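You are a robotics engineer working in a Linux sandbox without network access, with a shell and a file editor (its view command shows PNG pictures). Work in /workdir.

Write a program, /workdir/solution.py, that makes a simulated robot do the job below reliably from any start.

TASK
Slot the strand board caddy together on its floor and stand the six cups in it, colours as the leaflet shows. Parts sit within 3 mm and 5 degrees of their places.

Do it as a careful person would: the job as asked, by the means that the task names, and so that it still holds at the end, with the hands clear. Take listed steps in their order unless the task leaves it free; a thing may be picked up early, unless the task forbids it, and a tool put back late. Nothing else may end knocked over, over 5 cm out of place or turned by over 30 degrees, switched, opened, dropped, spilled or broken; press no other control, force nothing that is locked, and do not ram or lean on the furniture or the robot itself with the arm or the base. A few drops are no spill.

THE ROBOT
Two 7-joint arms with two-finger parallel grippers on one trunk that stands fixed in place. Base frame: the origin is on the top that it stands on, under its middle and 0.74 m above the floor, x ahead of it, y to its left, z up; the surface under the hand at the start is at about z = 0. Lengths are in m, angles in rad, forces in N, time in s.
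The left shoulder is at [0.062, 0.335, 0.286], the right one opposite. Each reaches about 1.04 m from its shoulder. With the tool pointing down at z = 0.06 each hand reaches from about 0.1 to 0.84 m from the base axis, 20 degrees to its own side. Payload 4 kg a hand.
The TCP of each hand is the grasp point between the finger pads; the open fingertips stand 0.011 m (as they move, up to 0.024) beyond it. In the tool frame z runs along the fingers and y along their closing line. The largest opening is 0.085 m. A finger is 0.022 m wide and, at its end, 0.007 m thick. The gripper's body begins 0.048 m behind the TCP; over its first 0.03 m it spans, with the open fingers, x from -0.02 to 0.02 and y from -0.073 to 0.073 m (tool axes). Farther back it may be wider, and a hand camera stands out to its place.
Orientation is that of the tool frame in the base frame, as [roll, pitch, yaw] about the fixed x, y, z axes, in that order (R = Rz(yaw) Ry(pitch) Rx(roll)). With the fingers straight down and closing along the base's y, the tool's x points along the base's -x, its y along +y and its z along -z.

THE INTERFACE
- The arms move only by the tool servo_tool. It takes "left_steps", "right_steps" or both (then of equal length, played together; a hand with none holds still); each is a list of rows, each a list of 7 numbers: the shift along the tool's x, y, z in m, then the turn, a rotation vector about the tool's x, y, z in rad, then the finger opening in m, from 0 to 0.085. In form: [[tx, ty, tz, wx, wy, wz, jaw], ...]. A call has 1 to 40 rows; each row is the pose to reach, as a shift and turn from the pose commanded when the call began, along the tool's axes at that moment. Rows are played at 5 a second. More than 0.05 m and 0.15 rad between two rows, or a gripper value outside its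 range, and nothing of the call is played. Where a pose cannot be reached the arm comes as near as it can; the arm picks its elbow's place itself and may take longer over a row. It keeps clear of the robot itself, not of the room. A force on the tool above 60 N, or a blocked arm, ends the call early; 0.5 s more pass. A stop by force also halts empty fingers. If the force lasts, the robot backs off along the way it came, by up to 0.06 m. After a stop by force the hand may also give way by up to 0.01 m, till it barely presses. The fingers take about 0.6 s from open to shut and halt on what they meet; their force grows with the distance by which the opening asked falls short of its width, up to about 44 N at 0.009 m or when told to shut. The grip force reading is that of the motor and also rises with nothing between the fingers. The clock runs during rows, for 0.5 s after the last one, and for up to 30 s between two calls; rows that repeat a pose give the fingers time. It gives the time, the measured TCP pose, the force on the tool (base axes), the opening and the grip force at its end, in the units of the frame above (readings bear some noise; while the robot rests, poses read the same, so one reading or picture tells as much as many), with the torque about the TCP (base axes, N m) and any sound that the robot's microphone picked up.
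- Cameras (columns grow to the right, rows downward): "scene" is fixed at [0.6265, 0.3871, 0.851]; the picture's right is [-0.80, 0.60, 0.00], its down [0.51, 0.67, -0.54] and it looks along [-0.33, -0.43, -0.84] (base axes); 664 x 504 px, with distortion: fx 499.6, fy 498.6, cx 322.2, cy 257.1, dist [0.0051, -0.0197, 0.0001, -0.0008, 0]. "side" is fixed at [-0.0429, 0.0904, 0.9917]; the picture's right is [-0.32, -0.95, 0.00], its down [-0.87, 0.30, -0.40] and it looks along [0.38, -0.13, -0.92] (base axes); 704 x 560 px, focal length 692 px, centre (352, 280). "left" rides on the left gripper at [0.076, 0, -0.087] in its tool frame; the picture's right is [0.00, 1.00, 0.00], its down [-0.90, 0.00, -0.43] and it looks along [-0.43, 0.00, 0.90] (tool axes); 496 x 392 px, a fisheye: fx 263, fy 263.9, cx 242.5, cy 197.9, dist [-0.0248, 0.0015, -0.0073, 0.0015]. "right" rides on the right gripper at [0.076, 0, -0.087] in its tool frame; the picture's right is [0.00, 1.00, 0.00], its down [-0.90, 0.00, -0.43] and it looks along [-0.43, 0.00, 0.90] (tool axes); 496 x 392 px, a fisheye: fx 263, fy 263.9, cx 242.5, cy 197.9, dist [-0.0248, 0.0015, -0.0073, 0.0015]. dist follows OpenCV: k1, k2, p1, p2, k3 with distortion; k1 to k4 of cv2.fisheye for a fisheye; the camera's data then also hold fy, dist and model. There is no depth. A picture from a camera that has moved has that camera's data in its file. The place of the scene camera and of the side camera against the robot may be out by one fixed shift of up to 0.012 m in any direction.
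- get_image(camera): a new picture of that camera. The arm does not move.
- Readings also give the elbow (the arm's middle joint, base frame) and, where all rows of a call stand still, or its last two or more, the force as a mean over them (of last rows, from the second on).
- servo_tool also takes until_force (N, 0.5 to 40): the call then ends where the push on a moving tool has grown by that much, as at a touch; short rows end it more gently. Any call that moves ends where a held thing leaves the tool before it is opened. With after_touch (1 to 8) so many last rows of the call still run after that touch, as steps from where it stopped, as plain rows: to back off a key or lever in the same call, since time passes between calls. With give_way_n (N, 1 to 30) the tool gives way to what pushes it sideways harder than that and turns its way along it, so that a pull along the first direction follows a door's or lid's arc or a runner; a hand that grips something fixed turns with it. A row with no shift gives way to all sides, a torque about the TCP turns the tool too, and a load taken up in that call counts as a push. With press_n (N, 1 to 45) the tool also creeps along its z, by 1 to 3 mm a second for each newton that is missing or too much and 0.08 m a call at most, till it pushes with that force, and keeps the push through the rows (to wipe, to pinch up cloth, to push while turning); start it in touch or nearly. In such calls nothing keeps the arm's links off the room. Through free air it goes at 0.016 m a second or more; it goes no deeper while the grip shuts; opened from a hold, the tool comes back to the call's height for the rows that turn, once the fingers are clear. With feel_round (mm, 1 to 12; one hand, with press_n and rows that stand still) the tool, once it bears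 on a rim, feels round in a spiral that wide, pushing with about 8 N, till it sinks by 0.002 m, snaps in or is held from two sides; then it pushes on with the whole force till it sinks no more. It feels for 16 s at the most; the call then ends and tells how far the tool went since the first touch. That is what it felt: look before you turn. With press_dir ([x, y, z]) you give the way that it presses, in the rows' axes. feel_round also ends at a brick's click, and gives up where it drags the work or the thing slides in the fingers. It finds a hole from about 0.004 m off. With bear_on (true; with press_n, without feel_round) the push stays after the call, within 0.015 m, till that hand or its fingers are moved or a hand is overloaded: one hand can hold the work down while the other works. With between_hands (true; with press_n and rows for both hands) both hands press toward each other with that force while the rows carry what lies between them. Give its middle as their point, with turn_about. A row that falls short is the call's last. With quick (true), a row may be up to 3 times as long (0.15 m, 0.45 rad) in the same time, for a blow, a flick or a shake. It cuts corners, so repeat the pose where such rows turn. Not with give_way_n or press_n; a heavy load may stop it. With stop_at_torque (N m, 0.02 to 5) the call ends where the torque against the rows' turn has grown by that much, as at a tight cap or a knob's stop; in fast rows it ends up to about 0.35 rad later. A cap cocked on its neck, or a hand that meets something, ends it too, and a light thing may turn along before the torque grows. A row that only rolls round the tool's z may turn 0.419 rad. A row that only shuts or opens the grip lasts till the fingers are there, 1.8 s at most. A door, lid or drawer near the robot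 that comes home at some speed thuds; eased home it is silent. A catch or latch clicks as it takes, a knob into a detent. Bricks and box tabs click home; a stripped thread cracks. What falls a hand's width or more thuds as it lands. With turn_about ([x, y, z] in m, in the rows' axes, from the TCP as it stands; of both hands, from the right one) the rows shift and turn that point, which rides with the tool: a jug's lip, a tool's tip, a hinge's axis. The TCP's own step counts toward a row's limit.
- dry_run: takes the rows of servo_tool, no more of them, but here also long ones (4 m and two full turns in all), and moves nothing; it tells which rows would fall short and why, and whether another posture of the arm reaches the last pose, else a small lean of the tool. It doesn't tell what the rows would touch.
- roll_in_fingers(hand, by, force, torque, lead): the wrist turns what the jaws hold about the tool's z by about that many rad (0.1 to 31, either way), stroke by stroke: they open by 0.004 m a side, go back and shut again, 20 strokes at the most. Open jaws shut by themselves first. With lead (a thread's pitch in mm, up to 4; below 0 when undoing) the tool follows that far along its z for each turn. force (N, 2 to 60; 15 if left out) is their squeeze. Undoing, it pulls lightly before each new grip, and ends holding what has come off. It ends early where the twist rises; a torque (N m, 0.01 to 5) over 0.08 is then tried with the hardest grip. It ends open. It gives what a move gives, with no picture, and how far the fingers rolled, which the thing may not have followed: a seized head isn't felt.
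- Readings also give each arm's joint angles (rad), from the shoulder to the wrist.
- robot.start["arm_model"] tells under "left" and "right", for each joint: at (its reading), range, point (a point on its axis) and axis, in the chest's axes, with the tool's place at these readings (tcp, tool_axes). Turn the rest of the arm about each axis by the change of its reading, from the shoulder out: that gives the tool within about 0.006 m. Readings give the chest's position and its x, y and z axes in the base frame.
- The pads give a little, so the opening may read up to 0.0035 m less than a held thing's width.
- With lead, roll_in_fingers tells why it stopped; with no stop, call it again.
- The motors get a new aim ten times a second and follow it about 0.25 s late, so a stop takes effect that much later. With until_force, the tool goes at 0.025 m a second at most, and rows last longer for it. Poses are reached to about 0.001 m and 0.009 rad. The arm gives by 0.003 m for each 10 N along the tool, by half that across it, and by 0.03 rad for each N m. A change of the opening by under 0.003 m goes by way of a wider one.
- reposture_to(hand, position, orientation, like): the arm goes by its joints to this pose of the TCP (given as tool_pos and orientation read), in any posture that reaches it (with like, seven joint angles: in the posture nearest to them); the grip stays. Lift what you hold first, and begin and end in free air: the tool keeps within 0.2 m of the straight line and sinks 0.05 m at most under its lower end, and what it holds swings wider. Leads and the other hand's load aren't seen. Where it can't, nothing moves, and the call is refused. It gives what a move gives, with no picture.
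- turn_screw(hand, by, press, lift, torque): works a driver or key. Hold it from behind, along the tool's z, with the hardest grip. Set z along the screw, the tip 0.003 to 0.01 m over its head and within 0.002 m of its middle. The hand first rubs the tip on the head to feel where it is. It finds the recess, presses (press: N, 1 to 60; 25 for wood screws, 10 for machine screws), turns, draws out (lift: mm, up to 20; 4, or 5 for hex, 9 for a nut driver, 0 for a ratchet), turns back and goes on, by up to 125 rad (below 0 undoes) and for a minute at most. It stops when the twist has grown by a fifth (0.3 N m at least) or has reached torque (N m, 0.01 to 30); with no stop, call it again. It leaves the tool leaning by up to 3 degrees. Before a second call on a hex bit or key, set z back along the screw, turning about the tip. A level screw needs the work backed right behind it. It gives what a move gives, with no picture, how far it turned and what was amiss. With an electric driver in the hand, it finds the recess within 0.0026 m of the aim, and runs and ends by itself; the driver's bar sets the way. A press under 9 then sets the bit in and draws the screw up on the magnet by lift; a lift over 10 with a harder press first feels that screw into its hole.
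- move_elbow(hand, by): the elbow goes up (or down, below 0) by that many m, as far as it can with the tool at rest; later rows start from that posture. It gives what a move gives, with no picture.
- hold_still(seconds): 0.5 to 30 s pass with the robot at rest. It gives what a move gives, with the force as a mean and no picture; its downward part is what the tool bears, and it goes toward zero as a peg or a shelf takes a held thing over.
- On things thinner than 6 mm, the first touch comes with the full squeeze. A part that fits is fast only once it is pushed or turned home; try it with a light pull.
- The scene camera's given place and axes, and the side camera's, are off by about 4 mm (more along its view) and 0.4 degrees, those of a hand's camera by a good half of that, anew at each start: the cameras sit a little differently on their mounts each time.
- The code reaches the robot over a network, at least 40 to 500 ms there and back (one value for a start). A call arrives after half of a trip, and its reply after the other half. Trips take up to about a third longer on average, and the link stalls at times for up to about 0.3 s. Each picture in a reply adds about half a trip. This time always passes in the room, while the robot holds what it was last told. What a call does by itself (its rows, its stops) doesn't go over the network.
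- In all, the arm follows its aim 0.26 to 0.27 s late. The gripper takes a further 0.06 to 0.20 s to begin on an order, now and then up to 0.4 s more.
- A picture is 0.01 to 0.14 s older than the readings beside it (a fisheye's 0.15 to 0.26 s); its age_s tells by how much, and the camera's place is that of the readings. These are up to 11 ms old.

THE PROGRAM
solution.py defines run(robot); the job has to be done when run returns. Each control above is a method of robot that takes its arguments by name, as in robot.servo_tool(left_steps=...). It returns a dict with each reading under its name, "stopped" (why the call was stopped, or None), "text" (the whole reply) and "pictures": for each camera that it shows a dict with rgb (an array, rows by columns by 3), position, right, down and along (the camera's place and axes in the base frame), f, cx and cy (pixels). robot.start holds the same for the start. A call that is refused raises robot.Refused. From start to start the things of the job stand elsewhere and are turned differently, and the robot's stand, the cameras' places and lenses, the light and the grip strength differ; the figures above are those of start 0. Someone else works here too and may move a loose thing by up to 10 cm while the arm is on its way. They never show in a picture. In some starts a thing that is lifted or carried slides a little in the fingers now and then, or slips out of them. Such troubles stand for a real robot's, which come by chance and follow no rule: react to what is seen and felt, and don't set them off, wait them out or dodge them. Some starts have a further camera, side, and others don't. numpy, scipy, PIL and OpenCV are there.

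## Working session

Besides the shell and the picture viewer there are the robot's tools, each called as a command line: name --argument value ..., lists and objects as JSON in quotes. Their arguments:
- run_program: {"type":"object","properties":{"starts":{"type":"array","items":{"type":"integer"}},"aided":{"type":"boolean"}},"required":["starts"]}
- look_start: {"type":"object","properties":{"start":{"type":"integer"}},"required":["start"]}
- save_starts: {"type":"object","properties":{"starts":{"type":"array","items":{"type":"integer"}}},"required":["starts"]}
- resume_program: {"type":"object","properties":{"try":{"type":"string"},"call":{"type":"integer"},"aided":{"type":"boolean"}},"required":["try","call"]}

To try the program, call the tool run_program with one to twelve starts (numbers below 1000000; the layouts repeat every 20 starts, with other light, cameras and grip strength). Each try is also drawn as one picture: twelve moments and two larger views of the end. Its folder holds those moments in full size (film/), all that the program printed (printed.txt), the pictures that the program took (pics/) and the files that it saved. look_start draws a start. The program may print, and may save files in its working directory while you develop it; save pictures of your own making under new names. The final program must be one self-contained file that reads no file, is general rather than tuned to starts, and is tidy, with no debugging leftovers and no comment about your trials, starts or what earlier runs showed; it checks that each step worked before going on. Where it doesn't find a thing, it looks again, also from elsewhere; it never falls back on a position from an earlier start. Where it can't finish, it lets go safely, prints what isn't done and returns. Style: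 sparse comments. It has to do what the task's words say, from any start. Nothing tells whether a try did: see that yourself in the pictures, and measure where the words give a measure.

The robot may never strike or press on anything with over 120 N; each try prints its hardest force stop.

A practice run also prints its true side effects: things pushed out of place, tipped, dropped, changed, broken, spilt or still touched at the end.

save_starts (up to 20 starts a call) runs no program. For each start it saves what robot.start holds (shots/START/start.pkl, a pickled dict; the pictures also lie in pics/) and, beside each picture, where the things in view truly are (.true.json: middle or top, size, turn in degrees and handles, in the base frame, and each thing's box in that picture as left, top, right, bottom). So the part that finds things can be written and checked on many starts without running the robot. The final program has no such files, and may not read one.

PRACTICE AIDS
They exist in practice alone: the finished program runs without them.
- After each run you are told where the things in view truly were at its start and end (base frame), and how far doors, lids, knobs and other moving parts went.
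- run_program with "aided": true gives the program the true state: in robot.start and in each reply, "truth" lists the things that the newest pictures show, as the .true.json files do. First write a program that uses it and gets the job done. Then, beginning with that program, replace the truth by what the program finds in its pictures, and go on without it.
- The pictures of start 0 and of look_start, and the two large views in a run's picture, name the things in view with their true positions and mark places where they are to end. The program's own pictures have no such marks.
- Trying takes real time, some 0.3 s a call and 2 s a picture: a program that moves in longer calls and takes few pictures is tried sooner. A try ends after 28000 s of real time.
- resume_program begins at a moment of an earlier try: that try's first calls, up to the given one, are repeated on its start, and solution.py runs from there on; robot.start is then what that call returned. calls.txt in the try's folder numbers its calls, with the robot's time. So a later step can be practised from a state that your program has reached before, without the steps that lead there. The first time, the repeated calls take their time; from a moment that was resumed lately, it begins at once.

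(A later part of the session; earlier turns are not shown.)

```bash
cd /workdir && cat src/c_find.py src/c_z_fallen.py
```

```text
# ---------------------------------------------------------------- finding things

LABELS = ('unseen', 'table', 'rack', 'wood', 'white', 'red', 'yellow', 'blue', 'other')
CELL = 0.004


def robot_mask(view):
    mask = np.zeros(view.rgb.shape[:2], np.uint8)
    back = inv(view.pose)
    for a, b, radius in view.links:
        for p in apply(back, np.linspace(a, b, 16)):
            span = np.linalg.norm(p)
            if span > radius + 0.02 and p[2] > 0.3 * span:
                stretch = 1.1 if view.fisheye else (span / p[2]) ** 1.5
                size = view.focal[0] * stretch * np.tan(np.arcsin((radius + 0.01) / span))
                cv2.circle(mask, np.int32(view.lens(p)).tolist(), int(size), 1, -1)
    if view.hand is not None:
        solids = gripper_solids(view.jaw)
        for corners in solids[:2] + solids[5:]:
            p = apply(back @ view.hand, np.vstack([corners, (corners + np.roll(corners, 1, axis=0)) / 2]))
            cv2.fillConvexPoly(mask, cv2.convexHull(np.int32(view.lens(p))), 1)
    pixels = np.stack(np.meshgrid(*map(np.arange, view.size)), axis=-1)
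    return (cv2.dilate(mask, np.ones((9, 9))) > 0) | ~view.inside(pixels, 1)


def tints(view):
    """The smoothed picture, its red and blue against its green, and where it shows nothing of the room."""
    smooth = cv2.GaussianBlur(view.rgb, (0, 0), 0.8)
    level = np.log(smooth + 8)
    return smooth, level[..., ::2] - level[..., 1:2], robot_mask(view) | (smooth.max(axis=2) < 14)


def table_tint(views):
    """The commonest tint where one camera's views meet the table."""
    points, seen = np.array(list(itertools.product(np.arange(0.05, 0.53, 0.015), np.arange(-0.45, 0.45, 0.015), [0]))), [np.zeros((1, 2))]
    for view in views:
        smooth, tint, unseen = tints(view)
        uv = view.project(points)
        u, v = np.int32(uv[view.inside(uv)]).T
        seen.append(tint[v, u][~unseen[v, u] & (smooth[v, u].max(axis=1) < 248)])
    seen = np.vstack(seen)
    seen = seen[::1 + len(seen) // 1500]
    near = np.linalg.norm(seen[:, None] - seen, axis=2) < 0.04
    return seen[near[near.sum(axis=1).argmax()]].mean(axis=0)


def label(view):
    """Each pixel's index in LABELS; colours are judged against the table's."""
    if view.labels is None:
        smooth, tint, unseen = tints(view)
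        a, b = np.moveaxis(tint - view.mount.tint, -1, 0)
        table, red = np.hypot(a + 0.01, b - 0.01) < 0.085, smooth[..., 0]
        glare = (red > 244) & (a < 0.37) & (b > -0.37)
        usual, brightest = np.percentile(np.r_[red[table & ~unseen & ~glare], 120], (50, 90))
        unseen |= np.where(glare, brightest > 225, (smooth[..., 2] > 246) & (b < 0.26))
        pale = (a > 0.05) & (a < 0.37) & (b > -0.37) & (b < 0.13)
        view.labels = np.select(
            [unseen, table & ~glare, (np.hypot(a + 0.06, b - 0.17) < 0.09) & ~glare, pale & (a - b > 0.17), glare | pale & (red > 1.25 * usual),
             (a > 0.4) & (b > 0.1 - 0.25 * a), (b < -0.37) & (a < 0.45 - 0.15 * b), (b > 0.26) & (a < 0.08)], range(8), 8).astype(np.uint8)
    return view.labels


def labels_at(view, points):
    u, v = np.moveaxis(np.clip(np.rint(view.project(points)), 0, view.size - 1).astype(int), -1, 0)
    return label(view)[v, u]


def worth(rest=-1.0, **values):
    return np.array([0] + [values.get(name, rest) for name in LABELS[1:]], np.float32)


LOOKS_LIKE = {'wood': worth(-0.2, wood=1, white=0.8, table=-1), 'rack': worth(-0.6, rack=1, wood=0, white=0),
              'paper': worth(0.45, white=1, table=-1, rack=-1, other=0),
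              **{c: worth(-0.6, table=-1, **{c: 1}) for c in COLOURS}}


def likeness(views, bodies, scene):
    """The share of the things' expected pixels that have their colour, and the share of them that is in sight."""
    corners = np.vstack([apply(b.pose, b.shape.corners) for b in bodies])
    middle = (corners.min(axis=0) + corners.max(axis=0)) / 2
    marks = np.linspace(-1, 1, 50) * np.linalg.norm(corners - middle, axis=1).max()
    everything = bodies + [b for b in scene if b not in bodies]
    planes = np.concatenate([placed_planes(b.shape.planes, b.pose) for b in everything])
    owner = np.concatenate([[i] * len(b.shape.planes) for i, b in enumerate(everything)])
    fits = np.array([LOOKS_LIKE[b.colour] > 0.5 for b in bodies])
    good = seen = sight = 0
    for view in views:
        eye = view.pose[:3, 3]
        points = middle + np.stack(np.meshgrid(marks, marks), axis=-1).reshape(-1, 2) @ np.linalg.svd([middle - eye])[2][1:]
        points = points[np.isfinite(first_hits(eye, points, planes[owner < len(bodies)])[0])]
        labels = labels_at(view, points)
        first = owner[first_hits(eye, points, planes)[1]]
        use = (first < len(bodies)) & (labels > 0)
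        good, seen = good + fits[first[use], labels[use]].sum(), seen + use.sum()
        sight = max(sight, use.sum() / max(len(use), 1))
    return good / max(seen, 1), sight


class Chart:
    """Views laid over one another on level planes above a part of the table."""

    def __init__(self, views, low=(-0.15, -0.95), high=(0.95, 0.85)):
        self.views, self.planes = views, {}
        self.grid = np.stack(np.meshgrid(*(np.arange(a, b, CELL) for a, b in zip(low, high))), axis=-1)

    def evidence(self, z, values):
        if z not in self.planes:
            points = np.dstack([self.grid, np.full(self.grid.shape[:2], z)])
            self.planes[z] = np.array([labels_at(view, points) for view in self.views])
        return values[self.planes[z]].sum(axis=0) / ((self.planes[z] > 0).sum(axis=0) + 0.3).astype(np.float32)

    def bare(self):
        return self.evidence(0.0, worth(-0.25, table=1)) > 0.1

    def guesses(self, body, levels, yaws, count):
        """Likely places of a thing that keeps its height and lean: (score, pose), the best first."""
        rest = shift(*-body.pose[:2, 3]) @ body.pose
        size = np.linalg.norm(apply(rest, body.shape.corners)[:, :2], axis=1).max()
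        reach = int((size + 0.03) / CELL)
        cells = np.stack(np.meshgrid(*[CELL * np.arange(-reach, reach + 1)] * 2), axis=-1)
        values = LOOKS_LIKE[body.colour]
        maps = [self.evidence(z, values) for z in levels] + [self.evidence(levels[0], worth(0, table=1) - (values > 0.5))]
        planes = placed_planes(body.shape.planes, rest)
        outside = [gaps(planes, np.insert(cells.reshape(-1, 2), 2, z, axis=1)).reshape(cells.shape[:2]) for z in levels]
        parts = [gap < 0.001 for gap in outside] + [(outside[0] > 0.006) & (outside[0] < 0.026)]
        shares = [0.6 / len(levels)] * len(levels) + [0.4]
        parts = [np.float32(share * part / part.sum()) for share, part in zip(shares, parts)]
        best, best_yaw = np.full(self.grid.shape[:2], -9, np.float32), np.zeros(self.grid.shape[:2])
        for yaw in yaws:
            turn = cv2.getRotationMatrix2D((reach, reach), -np.degrees(yaw), 1)
            score = sum(cv2.filter2D(image, -1, cv2.warpAffine(part, turn, part.shape), borderType=cv2.BORDER_CONSTANT)
                        for image, part in zip(maps, parts))
            best_yaw[score > best], best = yaw, np.maximum(best, score)
        found = []
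        for _ in range(count):
            at = np.unravel_index(best.argmax(), best.shape)
            found.append((best[at], flat(*self.grid[at], best_yaw[at]) @ rest))
            best[np.linalg.norm(self.grid - self.grid[at], axis=-1) < 1.2 * size] = -9
        return found


def read_pattern(views, leaflet):
    """The colours in the leaflet's picture from above: two rows of three squares, 37 mm apart."""
    across, up = np.meshgrid(np.arange(-0.23, 0.23, 0.002), np.arange(0.33, -0.02, -0.002))
    face = apply(leaflet.pose, np.dstack([across, up * 0.589, up * 0.808]))
    readings = []
    for view in views:
        labels = labels_at(view, face)
        shares = np.array([cv2.blur(np.float32(labels == LABELS.index(c)), (7, 7)) for c in COLOURS])
        squares = np.array([np.roll(shares, (-18 * row, -int(18.5 * column)), axis=(1, 2)) for row in (0, 1) for column in (0, 1, 2)])
        between = np.roll(shares.sum(axis=0), (-9, -9), axis=(0, 1)) + np.roll(shares.sum(axis=0), (-9, -28), axis=(0, 1))
        score = squares.max(axis=1).min(axis=0) - between / 2
        row, column = np.unravel_index(score.argmax(), score.shape)
        reading = tuple(COLOURS[i] for i in squares[:, :, row, column].argmax(axis=1))
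        if score.max() > 0.5 and sorted(reading) == sorted(2 * COLOURS):
            readings.append(reading)
    return max(readings, key=readings.count, default=None)


LEVELS = {'floor': [0.011], 'rack': [0.021], 'cup': [0.058, 0.03, 0.005], 'leaflet': [0.002, 0.08]}
SYMMETRY = {'floor': np.pi, 'rack': np.pi / 2, 'cup': np.pi / 2}


def standing_guesses(chart, body, count):
    step = 0.1 if body.kind == 'cup' else 0.04
    yaws = np.arange(-0.28, 0.29, 0.035) if body.kind == 'leaflet' else np.arange(-0.5, 0.5, step / SYMMETRY[body.kind]) * SYMMETRY[body.kind]
    return chart.guesses(body, LEVELS[body.kind], yaws, count)


class Findings:
    """The kit and its surroundings as the first views show them."""

    def __init__(self, views):
        for mount in {view.mount for view in views}:
            mount.tint = table_tint([view for view in views if view.mount is mount])
        chart = Chart(views)
        self.missing, self.leaflets, self.cups, self.pattern = [], [], [], None
        self.floor = Body('floor', shift(z=FLOOR_TOP))
        self.rack = Body('rack', np.eye(4), colour='rack')
        self.boards = [Body(kind, rack_slot(i, kind), self.rack) for i, kind in enumerate(RACK_ORDER)]
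        for body, least in ((self.floor, 0.6), (self.rack, 0.3)):
            score, body.local = standing_guesses(chart, body, 1)[0]
            self.missing += [str(body)] * int(score < least)
        turns = [self.rack.local @ flat(0, 0, k * np.pi / 2) for k in range(4)]
        self.rack.local = max(turns, key=lambda T: likeness(views, [Body('handle', T @ self.boards[-1].local)], [])[0])
        for colour in COLOURS:
            for score, T in standing_guesses(chart, Body('cup', np.eye(4), colour=colour), 2):
                self.cups.append(Body('cup', T, colour=colour))
                self.missing += [f'{colour} cup'] * int(score < 0.42 or likeness(views, self.cups[-1:], [])[0] < 0.55)
        for score, T in standing_guesses(chart, Body('leaflet', flat(0, 0, -np.pi / 2), colour='paper'), 3):
            leaflet = Body('leaflet', T, colour='paper')
            if score > 0.2 and likeness(views, [leaflet], [])[0] > 0.42 and all(apart(T, b.pose)[0] > 0.4 for b in self.leaflets):
                self.leaflets.append(leaflet)
                self.pattern = self.pattern or read_pattern(views, leaflet)
        self.missing += ['colour pattern'] * (self.pattern is None)
        bare = chart.bare()
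        self.table = np.array([chart.grid[0, bare.sum(axis=0) > 25, 0].max(), chart.grid[bare.sum(axis=1) > 50, 0, 1].max()]) - 0.015
        for body in [self.floor, self.rack] + self.cups:
            corners = apply(body.pose, body.shape.corners)[:, :2]
            outline = corners + 0.015 * unit(corners - body.pose[:2, 3])
            bare = cv2.fillConvexPoly(np.uint8(bare), cv2.convexHull(np.int32((outline - chart.grid[0, 0]) / CELL)), 1)
        self.corner, self.elbow_room = chart.grid[0, 0], CELL * cv2.distanceTransform(bare, cv2.DIST_L2, 5)

    def bare_round(self, x, y):
        """How far the table is bare round a point, the kit's own parts aside."""
        column, row = np.clip(np.int32((np.array([x, y]) - self.corner) / CELL), 0, np.array(self.elbow_room.shape[::-1]) - 1)
        return self.elbow_room[row, column]


# ---------------------------------------------------------------- finding what has fallen

ANY_WAY = np.array([0.01, 0.01, 0.01, 0.15, 0.15, 0.15])


def distance_to(body, points):
    return gaps(body.shape.planes, apply(inv(body.pose), points))


class Relief:
    """Depths of the wood that two views, side by side, both show."""
    FOCAL, HALF, NEAREST, RANGE = 330.0, 250, 24, 112

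    def __init__(self, views, spot):
        self.view, eyes = views[0], [view.pose[:3, 3] for view in views]
        across, sight = unit(eyes[1] - eyes[0]), spot - np.mean(eyes, axis=0)
        along = unit(sight - across * (sight @ across))
        self.axes, self.eye = np.c_[across, np.cross(along, across), along], eyes[0]
        spare = self.NEAREST + self.RANGE
        u, v = np.meshgrid(np.arange(-self.HALF - spare, self.HALF), np.arange(-self.HALF, self.HALF))
        rays = np.dstack([u + 30, v, np.full(u.shape, self.FOCAL)]) @ self.axes.T / self.FOCAL
        pictures = [np.uint8(view.sample(view.rgb, view.project(eye + rays))) for view, eye in zip(views, eyes)]
        matcher = cv2.StereoSGBM_create(self.NEAREST, self.RANGE, 5, P1=400, P2=2400, disp12MaxDiff=1, preFilterCap=31,
                                        uniquenessRatio=12, speckleWindowSize=120, speckleRange=1, mode=cv2.STEREO_SGBM_MODE_HH)
        parallax, rays = matcher.compute(*pictures)[:, spare:] / 16, rays[:, spare:]
        depth = self.FOCAL * np.linalg.norm(eyes[1] - eyes[0]) / np.maximum(parallax, 1)
        points = self.eye + rays * depth[..., None]
        wood = np.all([np.isin(labels_at(view, points), (3, 4)) for view in views], axis=0)
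        good = wood & (parallax > self.NEAREST) & (np.abs(points[..., 2] - 0.07) < 0.075)
        self.depth, self.points = np.where(good, depth, 0), points[good]

    def sees_past(self, points):
        """Whether the sight goes on beyond these points."""
        local = (points - self.eye) @ self.axes
        u, v = np.moveaxis(np.int32(local[..., :2] / np.maximum(local[..., 2:], 0.01) * self.FOCAL + (self.HALF - 29.5, self.HALF + 0.5)), -1, 0)
        beyond = np.pad(self.depth, 1)[np.clip(v + 1, 0, 2 * self.HALF + 1), np.clip(u + 1, 0, 2 * self.HALF + 1)] > local[..., 2] + 0.003
        labels = labels_at(self.view, points)
        return beyond | (labels == 1) | ((labels == 2) & (points[..., 2] > RACK_TOP))


def stray_points(reliefs, scene, spot):
    """Wood that no known thing accounts for."""
    points = np.vstack([relief.points for relief in reliefs])
    points = points[np.unique((points / 0.002).round(), axis=0, return_index=True)[1]]
    points = points[(points[:, 2] > 0.003) & (np.linalg.norm(points[:, :2] - spot[:2], axis=1) < 0.3)]
    for body in scene:
        points = points[distance_to(body, points) > (0.03 if body.kind == 'leaflet' else 0.003)]
    return points


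def plane_guesses(points, eye):
    """Frames whose x-z plane may be the middle plane of a board among these points."""
    chance, rest = np.random.default_rng(0), points
    for _ in range(3):
        if len(rest) < 50:
            break
        a, b, c = rest[np.array([chance.choice(len(rest), 3, replace=False) for _ in range(500)]).T]
        normals, few = unit(np.cross(b - a, c - a)), rest[::len(rest) // 1500 + 1]
        best = (np.abs(few @ normals.T - (a * normals).sum(axis=1)) < 0.0015).sum(axis=0).argmax()
        face = rest[np.abs((rest - a[best]) @ normals[best]) < 0.002]
        middle = np.median(face, axis=0)
        axes = np.linalg.svd(face - face.mean(axis=0), full_matrices=False)[2]
        out = axes[2] * np.sign((eye - middle) @ axes[2])
        T = frame(middle - out * ((middle - face.mean(axis=0)) @ out + THICK / 2))
        T[:3, :3] = np.c_[axes[0], out, np.cross(axes[0], out)]
        yield T
        yield T @ frame(turn=(np.pi / 2, 0, 0))
        rest = rest[np.abs((rest - a[best]) @ normals[best]) > 0.003]
    a, b = points[chance.integers(len(points), size=(2, 300))]
    off = np.linalg.norm(np.cross(points[::len(points) // 800 + 1, None] - a, unit(b - a)), axis=2)
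    best = ((off < 0.005).sum(axis=0) * (np.linalg.norm(b - a, axis=1) > 0.04)).argmax()
    strip = points[np.linalg.norm(np.cross(points - a[best], unit(b - a)[best]), axis=1) < 0.007]
    way = np.linalg.svd(strip - strip.mean(axis=0), full_matrices=False)[2][0]
    for roll in np.arange(-0.75, 0.76, 0.25):
        yield flat(*strip.mean(axis=0)[:2], np.arctan2(way[1], way[0]), strip[:, 2].mean()) @ frame(turn=(0, -np.arcsin(way[2]), 0)) @ frame(turn=(roll, 0, 0))


def match_outlines(body, planes, points, reliefs):
    """For each plane, the score and the best pose of a board within it."""
    cell, size, angles = 0.002, 240, np.radians(np.arange(0, 360, 3))
    marks = cell * (np.arange(size) - size // 2)
    x, z = np.meshgrid(marks, marks)
    middle = shift(*body.shape.middle)
    centred = Body(body.kind, inv(middle))
    inside = np.float32([distance_to(centred, row) < 0.0005 for row in np.dstack([x, 0 * x, z])])
    turned = (cv2.warpAffine(inside, cv2.getRotationMatrix2D((size // 2,) * 2, np.degrees(a), 1), x.shape) for a in angles)
    spectra = [np.conj(np.fft.rfft2(np.fft.ifftshift(outline))) for outline in turned]
    for plane in planes:
        faces = [apply(plane, np.dstack([x, 0 * x + y, z])) for y in (-0.003, 0.003)]
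        local = apply(inv(plane), points)
        at = np.int32(local[(np.abs(local[:, 1]) < 0.0065) & (np.abs(local).max(axis=1) < marks[-1])][:, ::2] / cell + size // 2 + 0.5)
        image = np.zeros(x.shape, np.float32)
        image[at[:, 1], at[:, 0]] = 1
        image -= 1.5 * np.mean([relief.sees_past(face) for relief in reliefs for face in faces], axis=0)
        image -= 0.05 + (np.maximum(*faces)[..., 2] < 0)
        spectrum = np.fft.rfft2(image)
        peaks = (cv2.minMaxLoc(np.fft.irfft2(outline * spectrum))[1::2] for outline in spectra)
        (score, (column, row)), angle = max(zip(peaks, angles))
        yield score, plane @ frame((marks[column], 0, marks[row]), (0, angle, 0)) @ inv(middle)


def find_board(body, pairs, scene, spot):
    """Set a board to where it lies in these pairs of views; gives how sure that is, from 0 to 2."""
    views, reliefs = [view for pair in pairs for view in pair], [Relief(pair, spot) for pair in pairs]
    points = stray_points(reliefs, scene, spot)
    if len(points) < 150:
        return 0
    guesses = match_outlines(body, plane_guesses(points, np.mean([relief.eye for relief in reliefs], axis=0)), points, reliefs)
    found = []
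    for score, body.local in sorted(guesses, key=lambda guess: -guess[0])[:4]:
        fit = Fit(views, [body], scene, {body: ANY_WAY}, ROUGH[1:])
        share = np.mean(np.abs(distance_to(body, points)) < 0.0025)
        LOG('say', '   guess %.0f' % score, 'ag %.2f %d' % fit.agreement(), 'share %.2f' % share, mm(body.local), mm(inv(fit.origin[body]) @ body.local))
        found.append((fit.agreement()[0] + share, body.local))
    score, body.local = max(found, key=lambda guess: guess[0])
    return score


def silhouette(view, body):
    mask = np.zeros(view.rgb.shape[:2], np.uint8)
    corners = apply(body.pose, body.shape.corners)
    points = np.vstack([corners[:, None] * f + corners * (1 - f) for f in (0.25, 0.5)]).reshape(-1, 3)
    return cv2.fillConvexPoly(mask, cv2.convexHull(np.int32(view.project(points) + 0.5)), 1)


def find_cup(body, pairs, scene, spot):
    """Set a cup to where it lies in these pairs of views; gives how sure that is, from 0 to 2."""
    views, images = [view for pair in pairs for view in pair], []
    for view in views:
        image = worth(-0.4, table=-1, **{body.colour: 1})[label(view)]
        for other in scene:
            if other.colour in (body.colour, 'paper'):
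                image[(cv2.dilate(silhouette(view, other), np.ones((5, 5))) > 0) & (image > 0)] = 0
        images.append(image)
    marks = np.arange(-0.28, 0.28, 0.005)
    grid = np.stack(np.meshgrid(spot[0] + marks, spot[1] + marks, np.arange(0.025, 0.12, 0.007)), axis=-1)
    votes = sum(view.sample(cv2.blur(image, (31, 31)), view.project(grid)) for view, image in zip(views, images))
    centre, middle = grid[np.unravel_index(votes.argmax(), votes.shape)], shift(z=CUP_TOP / 2)

    def cover(T):
        body.local = T @ inv(middle)
        return sum(cv2.sumElems(image * silhouette(view, body))[0] for view, image in zip(views, images))

    def climb(T):
        best = cover(T)
        for size in (0.008, 0.004, 0.004, 0.002):
            for step in size * np.vstack([np.eye(6), -np.eye(6)]) * (1, 1, 1, 30, 30, 30):
                while (score := cover(nudged := shift(*step[:3]) @ T @ frame(turn=step[3:]))) > best:
                    best, T = score, nudged
        return best, T
    turns = [frame(centre, turn) for turn in itertools.product((-0.5, 0, 0.5), (-0.5, 0, 0.5), (-0.5, 0, 0.5))]
    block = max((climb(T) for T in sorted(turns, key=cover)[-3:]), key=lambda guess: guess[0])[1]
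    found = []
    for turn in np.pi / 2 * np.array([(0, 0, 0), (1, 0, 0), (-1, 0, 0), (0, 1, 0), (0, -1, 0), (2, 0, 0)]):
        body.local = climb(block @ frame(turn=turn))[1] @ inv(middle)
        fit = Fit(views, [body], scene, {body: ANY_WAY}, ROUGH[1:])
        sunk = min(0, apply(body.local, body.shape.corners)[:, 2].min() + 0.004)
        LOG('say', '   guess', 'ag %.2f %d' % fit.agreement(), 'cover %.0f' % cover(body.local @ middle), 'sunk %.1f' % (sunk * 1000), mm(body.local @ middle)[:3], body.local[:3, 2].round(2))
        found.append((fit.agreement()[0] + likeness(views, [body], scene)[0] + 20 * sunk, body.local))
    score, pose = max(found, key=lambda guess: guess[0])
    body.local = max((pose @ flat(0, 0, turn) for turn in body.turns), key=lambda T: T[2, 1])
    return score
```

```bash
cd /workdir && cat src/d_motion.py src/e_driver.py
```

```text
# ---------------------------------------------------------------- arms

HAND_LENGTH, SAG = 0.3095, 0.012
POLE = [((0, 0, 0.1), (-0.14, 0, 0.57), 0.022), ((-0.14, 0, 0.57), (-0.13, 0, 0.8), 0.03),
        ((-0.11, -0.03, 0.84), (-0.11, 0.03, 0.84), 0.07)]


class Arm:
    def __init__(self, name, start):
        model, chest = start['arm_model'][name], np.array(start['chest position'])
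        self.name, self.sign = name, np.sign(-model['axis'][6][2] * model['tool_axes'][2][2])
        self.zero, self.limits = np.array(model['at']), np.array(model['range'])
        self.points, self.axes = np.array(model['point']) + chest, unit(np.array(model['axis']))
        self.home = frame(model['tcp'] + chest, Rotation.from_matrix(np.array(model['tool_axes']).T).as_rotvec())
        self.shoulder = np.r_[self.points[0, :2], self.points[1, 2]]
        self.mount, self.jaw, self.held, self.grip, self.grain = Mount(), 0.085, None, None, None
        self.update(start)
        self.aim, self.camera = self.pose, inv(self.pose) @ camera_pose(start['pictures'][name])
        inward = -0.15 * np.sign(self.shoulder[1])
        self.ready, self.parked = self.from_polar(0.36, inward, 0.42, 0, 0, 0), self.from_polar(0.2, inward, 0.82, 0, 0, 1.25)
        q = np.array([0, 0.3, 0, 1.5, 0, 1.34, 0])
        self.ready_joints = self.elbow_up(self.reach(q, self.sweep(q, self.forward(q)[0], self.ready)))
        self.park_joints = self.reach(self.ready_joints, self.sweep(self.ready_joints, self.ready, self.parked))

    def update(self, reply):
        def get(key):
            return np.array(reply[f'{self.name}_{key}'], float)
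        self.pose = frame(get('tool_pos'), Rotation.from_euler('xyz', get('orientation')).as_rotvec())
        self.joints, self.force, self.moment = get('joint angles'), get('force'), get('moment')
        self.opening = float(get('opening'))

    def forward(self, q):
        turns = Rotation.from_rotvec(self.axes * (q - self.zero)[:, None]).as_matrix()
        T, points, axes = np.eye(4), np.zeros((7, 3)), np.zeros((7, 3))
        for i in range(7):
            points[i], axes[i] = T[:3, :3] @ self.points[i] + T[:3, 3], T[:3, :3] @ self.axes[i]
            T[:3, :3] = T[:3, :3] @ turns[i]
            T[:3, 3] = points[i] - T[:3, :3] @ self.points[i]
        return T @ self.home, points, axes

    @staticmethod
    def jacobian(T, points, axes):
        return np.vstack([np.cross(axes, T[:3, 3] - points).T, axes.T])

    def in_range(self, q, spare=0.0):
        room = np.minimum(q - self.limits[:, 0], self.limits[:, 1] - q) - spare
        return np.all(room > (0.15, 0.1, 0.15, 0.02, 0.15, 0.05, 0.15)) and q[3] > 0.3 + 3 * spare

    def follow(self, q, goal):
        """The joints after a short move by least joint motion, as the arm makes it; None if out of range."""
        for _ in range(8):
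            T, points, axes = self.forward(q)
            error = np.r_[goal[:3, 3] - T[:3, 3], Rotation.from_matrix(goal[:3, :3] @ T[:3, :3].T).as_rotvec()]
            if np.abs(error).max() < 5e-4:
                return q if self.in_range(q) else None
            J = self.jacobian(T, points, axes)
            q = q + J.T @ np.linalg.solve(J @ J.T + 1e-4 * np.eye(6), error)
        return None

    def elbow(self, q):
        return self.forward(q)[1][3]

    def elbow_up(self, q):
        """The posture for the same tool pose with the elbow at its highest."""
        goal = self.forward(q)[0]
        for _ in range(40):
            way = 0.12 * np.linalg.svd(self.jacobian(*self.forward(q)))[2][-1]
            near = [p for p in (self.follow(q + way, goal), self.follow(q - way, goal)) if p is not None]
            best = max([q] + near, key=lambda p: self.elbow(p)[2])
            if best is q:
                break
            q = best
        return q

    def capsules(self, q):
        """Column, upper arm, forearm, wrist and hand."""
        T, p, _ = self.forward(q)
        return [(self.shoulder * (1, 1, 0), self.shoulder, 0.048), (p[1], p[3], 0.055), (p[3], p[5], 0.05),
                (p[5], apply(T, (0, 0, -0.15)), 0.048), (apply(T, (0.015, 0, -0.15)), apply(T, (0.015, 0, -0.05)), 0.085)]

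    def polar(self, T):
        """Wrist radius and bearing from the shoulder, tool height, tool yaw against the bearing, and tool lean."""
        wrist = apply(T, (0, 0, -HAND_LENGTH)) - self.shoulder
        bearing = np.arctan2(wrist[1], wrist[0])
        axis = np.cross((0, 0, -1), T[:3, 2])
        lean = unit(axis) * np.arctan2(np.linalg.norm(axis), -T[2, 2])
        upright = frame(turn=-lean) @ T
        return np.r_[np.hypot(*wrist[:2]), bearing, T[2, 3], wrap(heading(upright) - bearing), (lean @ upright[:3, :3])[:2]]

    def from_polar(self, radius, bearing, z, yaw, *lean):
        T = flat(0, 0, bearing + yaw) @ DOWN @ frame(turn=(*lean, 0))
        T[:3, 3] = self.shoulder + radius * np.array([np.cos(bearing), np.sin(bearing), 0]) + HAND_LENGTH * T[:3, 2]
        T[2, 3] = z
        return T

    def sweep(self, q, start, goal, bulge=0.0, step=0.04, turn=0.13, upright=False):
        """Poses round the shoulder, with the tool turning the way that the wrist allows, maybe upright at half way."""
        a, b = self.polar(start), self.polar(goal)
        a[3] = self.sign * q[6] + wrap(a[3] - self.sign * q[6])
        out = np.r_[4 * bulge, 0, 0, 0, -2 * upright * (a + b)[4:]]
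        return paced(lambda f: self.from_polar(*(a + f * (b - a) + f * (1 - f) * out)), step, turn)

    def reach(self, q, poses):
        for T in poses:
            q = None if q is None else self.follow(q, T)
        return q

    def strain(self, T):
        """A rough cost of a tool pose; infinite where it is out of reach."""
        radius, bearing, _, yaw, *lean = self.polar(T)
        span = np.linalg.norm(apply(T, (0, 0, -HAND_LENGTH)) - self.shoulder)
        if not 0.256 < span < 0.715 or radius < 0.12 or abs(yaw) > 2.85 or abs(bearing) > 2.2 or T[2, 2] > 0.1:
            return np.inf
        other_column = np.linalg.norm(apply(T, gripper(0.04)[1][::4])[:, :2] - self.shoulder[:2] * (1, -1), axis=1).min()
        excess = np.maximum(0, [(0.31 - span) / 0.05, (span - 0.64) / 0.07, (abs(yaw) - 2.0) / 0.7, np.hypot(*lean) - 0.3,
                                (0.076 - other_column) / 0.007])
        return excess @ excess


def raised(T, dz):
    return shift(z=dz) @ T


def blend(A, B):
    turn = twist(inv(A) @ B)
    return lambda f: A @ frame(f * turn[:3], f * turn[3:])


def paced(way, step, turn):
    """Poses along way(0..1), at most step and turn apart, eased in and out."""
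    marks = np.linspace(0, 1, 13)
    poses = [way(f) for f in marks]
    strides = np.array([apart(a, b) for a, b in zip(poses, poses[1:])])
    effort = np.r_[0, np.cumsum(np.maximum(strides[:, 0] / step, strides[:, 1] / turn))]
    if effort[-1] < 1e-3:
        return []
    for n in itertools.count(1):
        pace = np.minimum(1, np.minimum(np.arange(1, n + 1), np.arange(n, 0, -1)) / 2.5)
        if pace.sum() >= effort[-1]:
            return [way(f) for f in np.interp(np.cumsum(pace) / pace.sum(), effort / effort[-1], marks)]


def straight(A, B, step=0.03, turn=0.1):
    return paced(blend(A, B), step, turn)


def segment_gap(points, a, b):
    a, along = np.asarray(a, float), np.subtract(b, a)
    t = np.clip((points - a) @ along / (along @ along), 0, 1)
    return np.linalg.norm(points - a - t[:, None] * along, axis=1)


class Room:
    """What one arm must keep clear of. Plans are made with room to spare."""

    def __init__(self, bodies, capsules, walls, spare=False):
        self.spare = spare
        self.bodies = [(placed_planes(b.shape.planes, b.pose), apply(b.pose, b.shape.corners)) for b in bodies]
        self.bodies = [(planes, c.min(axis=0), c.max(axis=0)) for planes, c in self.bodies]
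        self.capsules, self.walls = POLE + capsules, walls
        self.other_arm = [(a, b, radius + 0.007) for a, b, radius in capsules]

    def gap(self, points, within):
        best = min(points[:, 2].min() + 0.002, (self.walls - points[:, :2]).min())
        for planes, low, high in self.bodies:
            near = points[np.all((points > low - within) & (points < high + within), axis=1)]
            if len(near):
                best = min(best, gaps(planes, near).min())
        return best

    def robot_gap(self, points, own):
        return min(segment_gap(points, a, b).min() - r for a, b, r in self.capsules + own)

    def hand_clear(self, arm, T, jaw, margin, own=()):
        points = apply(T, gripper(jaw)[1])
        column = (arm.shoulder * (1, 1, 0), arm.shoulder, 0.052)
        return self.gap(points, 0.02) > margin and self.robot_gap(points[::3], [column, *own, *self.other_arm]) > 0.004 + 0.002 * self.spare

    def clear(self, arm, q, T, jaw, margin, load=None, sag=0.0):
        if not arm.in_range(q, 0.06 * self.spare):
            return False
        links, extra = arm.capsules(q), 0.006 * self.spare
        for i, (a, b, radius) in enumerate(links[1:4]):
            points = np.linspace(a, b, 12)
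            if min(self.gap(points, 0.08), self.robot_gap(points, links[:1] if i == 2 else []) - 0.01) < radius + 0.008 + extra:
                return False
        if not self.hand_clear(arm, T, jaw, margin, links[1:2]):
            return False
        if load is not None:
            points = apply(T, load)
            points = np.vstack([points, points - (0, 0, sag)]) if sag else points
            return self.gap(points, 0.02) > margin and self.robot_gap(points, links[:2]) > 0.015
        return True

    def trace(self, arm, q, poses, jaw, margin, load=None, sag=0.0):
        """The joints at the end of these poses, or None if one is out of reach or not clear."""
        for T in poses:
            q = arm.follow(q, T)
            if q is None or not self.clear(arm, q, T, jaw, margin, load, sag):
                return None
        return q

    def ridge(self, poses, points, margin):
        """The poses, each raised no more than it takes for these points of the tool to pass over things."""
        def need(T):
            hull = np.vstack([apply(T, points), apply(T, points) - (0, 0, SAG)])
            return next((rise for rise in np.arange(0, 0.2, 0.02) if self.gap(hull + (0, 0, rise), 0.02) > margin), 0.2)
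        rows = np.arange(len(poses))
        ramps = np.array([need(T) for T in poses]) - 0.017 * np.maximum(0, np.abs(rows[:, None] - rows) - 1)
        rises = np.convolve(np.pad(ramps.max(axis=1), 1, 'edge'), np.ones(3) / 3, 'valid')
        return [raised(T, rise) for T, rise in zip(poses, rises)]

    def crossings(self, arm, q, start, goal, jaw, load, margin):
        """Ways across to try; a load is carried as low as it can be."""
        pace = (0.04, 0.13) if load is None else (0.03, 0.11)
        lowest = max(start[2, 3], goal[2, 3]) if max(start[2, 3], goal[2, 3]) < 0.25 else min(start[2, 3], goal[2, 3])
        styles = [(0, False)] + [(0, True)] * int(max(start[2, 2], goal[2, 2]) > -0.97) + [(0.1, False), (-0.1, False)]
        for bulge, upright in styles:
            if load is not None:
                points = np.vstack([gripper(jaw)[1], load])
                ends = [goal] + [shift(0.012 * np.cos(a), 0.012 * np.sin(a)) @ goal for a in np.arange(8) * np.pi / 4]
                end = max(ends, key=lambda T: min(margin + 0.001, self.gap(apply(T, points), 0.02)))
                yield self.ridge([start] + arm.sweep(q, start, end, bulge, *pace, upright), points, margin)
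            for rise in (0, 0.03, 0.06, 0.1, 0.15, 0.22):
                over = [raised(T, max(0, lowest + rise - T[2, 3])) for T in (start, goal)]
                yield over[:1] + arm.sweep(q, *over, bulge, *pace, upright)

    def route(self, arm, q, start, goal, jaw, load=None):
        """The lowest clear way up, across and down: its poses and the joints at its end, or None."""
        step, spare = 0.04 if load is None else 0.03, 0.002 * self.spare
        end = arm.reach(q, arm.sweep(q, start, goal, 0, 0.08, 0.3))
        if end is not None and not self.clear(arm, end, goal, jaw, 0.001, load):
            return None
        for across in self.crossings(arm, q, start, goal, jaw, load, 0.013 + spare):
            legs = [(straight(start, across[0], step), -0.002, 0), (across[1:], 0.013 + spare, SAG),
                    (straight(across[-1], goal, step), 0.001 + spare, 0)]
            end = q
            for poses, margin, sag in legs:
                end = None if end is None else self.trace(arm, end, poses, jaw, margin, load, sag)
            if end is not None:
                return [T for leg in legs for T in leg[0]], end
        return None


class Driver:
    """Moves the arms and takes pictures."""

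    def __init__(self, robot):
        self.robot = robot
        self.arms = [Arm(name, robot.start) for name in ('left', 'right')]
        self.fixed = {name: Mount() for name in robot.start['pictures'] if name not in ('left', 'right')}
        self.things = [Body('foot', np.eye(4), colour='robot')]
        self.walls = np.array([0.68, max(0.435, self.arms[0].pose[1, 3] + 0.3)])
        self.reply, self.active, self.latest = robot.start, None, None

    def other(self, arm):
        return self.arms[1 - self.arms.index(arm)]

    def note(self, reply):
        self.reply = reply
        for arm in self.arms:
            arm.update(reply)
        return reply['stopped']

    def room(self, arm, without=None):
        other = self.other(arm)
        bodies = [b for b in self.things if b not in (without, arm.held)] + [hand_body(other.pose, other.opening)]
        return Room(bodies, other.capsules(other.joints)[:4], self.walls)

    def play(self, arm, poses, rest=0, **options):
        """Follow the poses; gives the reason if the arm was stopped."""
        poses, stopped = list(poses) or [arm.aim], None
        poses += poses[-1:] * rest
        while poses and not stopped:
            n = next((i for i, T in enumerate(poses[:40]) if apart(arm.aim, T)[1] > 2.9), 40)
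            part, poses = poses[:n], poses[n:]
            way = [arm.aim] + part
            rows = [[*map(float, twist(inv(arm.aim) @ T)), float(arm.jaw)] for T in part]
            stopped = self.note(self.robot.servo_tool(**{arm.name + '_steps': rows}, **options))
            if stopped and 'lies on the row' in stopped:
                marks = [blend(a, b)(f) for a, b in zip(way, way[1:]) for f in np.linspace(0, 1, 11)]
                arm.aim = min(marks, key=lambda T: np.dot(apart(T, arm.pose), (1, 0.02)))
            else:
                arm.aim = arm.pose if stopped else part[-1]
            LOG('stopped', arm, stopped, options)
            self.check_holds(arm, way)
        return stopped

    def check_holds(self, moved, way):
        for arm in self.arms:
            if arm.held and arm.opening < 0.5 * arm.grip.width:
                way = way if arm is moved else [arm.pose]
                now = np.argmin([apart(T, arm.pose)[0] for T in way])
                raise Lost(arm, [way[max(0, now - rows)][:3, 3] for rows in (3, 9, 0)])

    @staticmethod
    def trim(arm, share=1.0):
        """In free air, take up what the commanded pose has drifted from the measured one."""
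        arm.aim = blend(arm.aim, arm.pose)(share)

    def settle(self, arm, goal, slack=0.004):
        for _ in range(4):
            if np.all(np.less(apart(arm.pose, goal), (slack, 6 * slack))):
                self.trim(arm, 0.7)
                return True
            before = arm.pose
            if self.play(arm, [arm.aim], rest=3):
                return False
            if np.all(np.less(apart(arm.pose, before), (0.0004, 0.002))):
                if apart(arm.pose, goal)[0] > 0.03:
                    break
                self.trim(arm)
                if self.play(arm, straight(arm.aim, goal), rest=2):
                    return False
        self.trim(arm)
        return np.all(np.less(apart(arm.pose, goal), (2 * slack, 12 * slack)))

    def glide(self, arm, poses):
        stopped = self.play(arm, poses, rest=3)
        if stopped:
            raise Trouble(f'the {arm.name} arm was stopped on its way: {stopped}')

    def rise(self, arm, height, way=(0, 0, 1)):
        """Straight up, or along the given way, slowly at first."""
        clear, end = (shift(*np.multiply(way, d)) @ arm.aim for d in (min(height, 0.03), height))
        self.play(arm, straight(arm.aim, clear, 0.008) + straight(clear, end), rest=2)

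    def lift_elbow(self, arm, slack):
        way = arm.elbow(arm.elbow_up(arm.joints)) - arm.elbow(arm.joints)
        if np.linalg.norm(way) > slack:
            with contextlib.suppress(self.robot.Refused):
                self.note(self.robot.move_elbow(hand=arm.name, by=float(way[2] + 0.02)))
            self.trim(arm)

    def travel(self, arm, goal, jaw=None):
        """Go to a pose through free air; False if there is no clear way."""
        width = arm.opening if arm.held else jaw or arm.jaw
        load = None if arm.held is None else apply(arm.held.local, arm.held.shape.skin)
        room = self.room(arm)
        for attempt in range(5):
            self.lift_elbow(arm, 0.015 if attempt else 0.08)
            if found := room.route(arm, arm.joints, arm.aim, goal, width, load):
                arm.jaw = jaw or arm.jaw
                self.glide(arm, found[0])
                LOG('joints', arm, found[1])
                return self.settle(arm, goal)
            if attempt in (1, 2, 3):  # The elbow drifts on a long way: go half of it and lift the elbow anew.
                if not (ideal := room.route(arm, arm.elbow_up(arm.joints), arm.aim, goal, width, load)):
                    break
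                half = ideal[0][:len(ideal[0]) // 2]
                if room.trace(arm, arm.joints, half, width, -0.002, load) is not None:
                    LOG('say', 'NOTE half way')
                    arm.jaw = jaw or arm.jaw
                    self.glide(arm, half)
        return False

    def set_jaw(self, arm, jaw):
        arm.jaw = jaw
        self.play(arm, [arm.aim], rest=3)

    def as_view(self, name, picture):
        links = POLE + [link for arm in self.arms for link in arm.capsules(arm.joints)[:3 if arm.name == name else 5]]
        if name in self.fixed:
            return View(picture, self.fixed[name], links=links)
        arm = next(arm for arm in self.arms if arm.name == name)
        arm.pose = camera_pose(picture) @ inv(arm.camera)
        return View(picture, arm.mount, arm.pose, arm.opening, links)

    def view(self, name):
        self.latest = self.as_view(name, self.robot.get_image(camera=name)['pictures'][name])
        return self.latest

    def unpark(self, arm):
        if apart(arm.aim, arm.parked)[0] < 0.03:
            self.glide(arm, arm.sweep(arm.joints, arm.aim, arm.ready))

    def get_ready(self, arm):
        """Draw the hand up and in, and bring the arm to its ready pose with the elbow on top."""
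        radius, bearing, z, *turn = arm.polar(arm.aim)
        self.glide(arm, straight(arm.aim, arm.from_polar(min(radius, 0.48), bearing, max(z, 0.38), *turn)))
        twisted = arm.joints[1] < 0 or abs(arm.joints[2]) > 1
        if twisted or not self.travel(arm, arm.ready) or np.abs(arm.joints - arm.ready_joints).max() > 0.7:
            self.reposture(arm)

    def reposture(self, arm):
        orientation = Rotation.from_matrix(arm.ready[:3, :3]).as_euler('xyz')
        try:
            self.note(self.robot.reposture_to(hand=arm.name, position=arm.ready[:3, 3].tolist(), orientation=orientation.tolist(), like=arm.ready_joints.tolist()))
        except self.robot.Refused as refusal:
            raise Trouble(f'the {arm.name} arm cannot get out of the way') from refusal
        LOG('say', 'NOTE reposture', arm.name, arm.joints.round(2), arm.ready_joints.round(2))
        self.trim(arm)

    def park(self, arm):
        if apart(arm.aim, arm.parked)[0] > 0.03:
            if not self.travel(arm, arm.ready):
                raise Trouble(f'the {arm.name} arm cannot get out of the way')
            self.lift_elbow(arm, 0.015)
            self.glide(arm, arm.sweep(arm.joints, arm.aim, arm.parked))
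```

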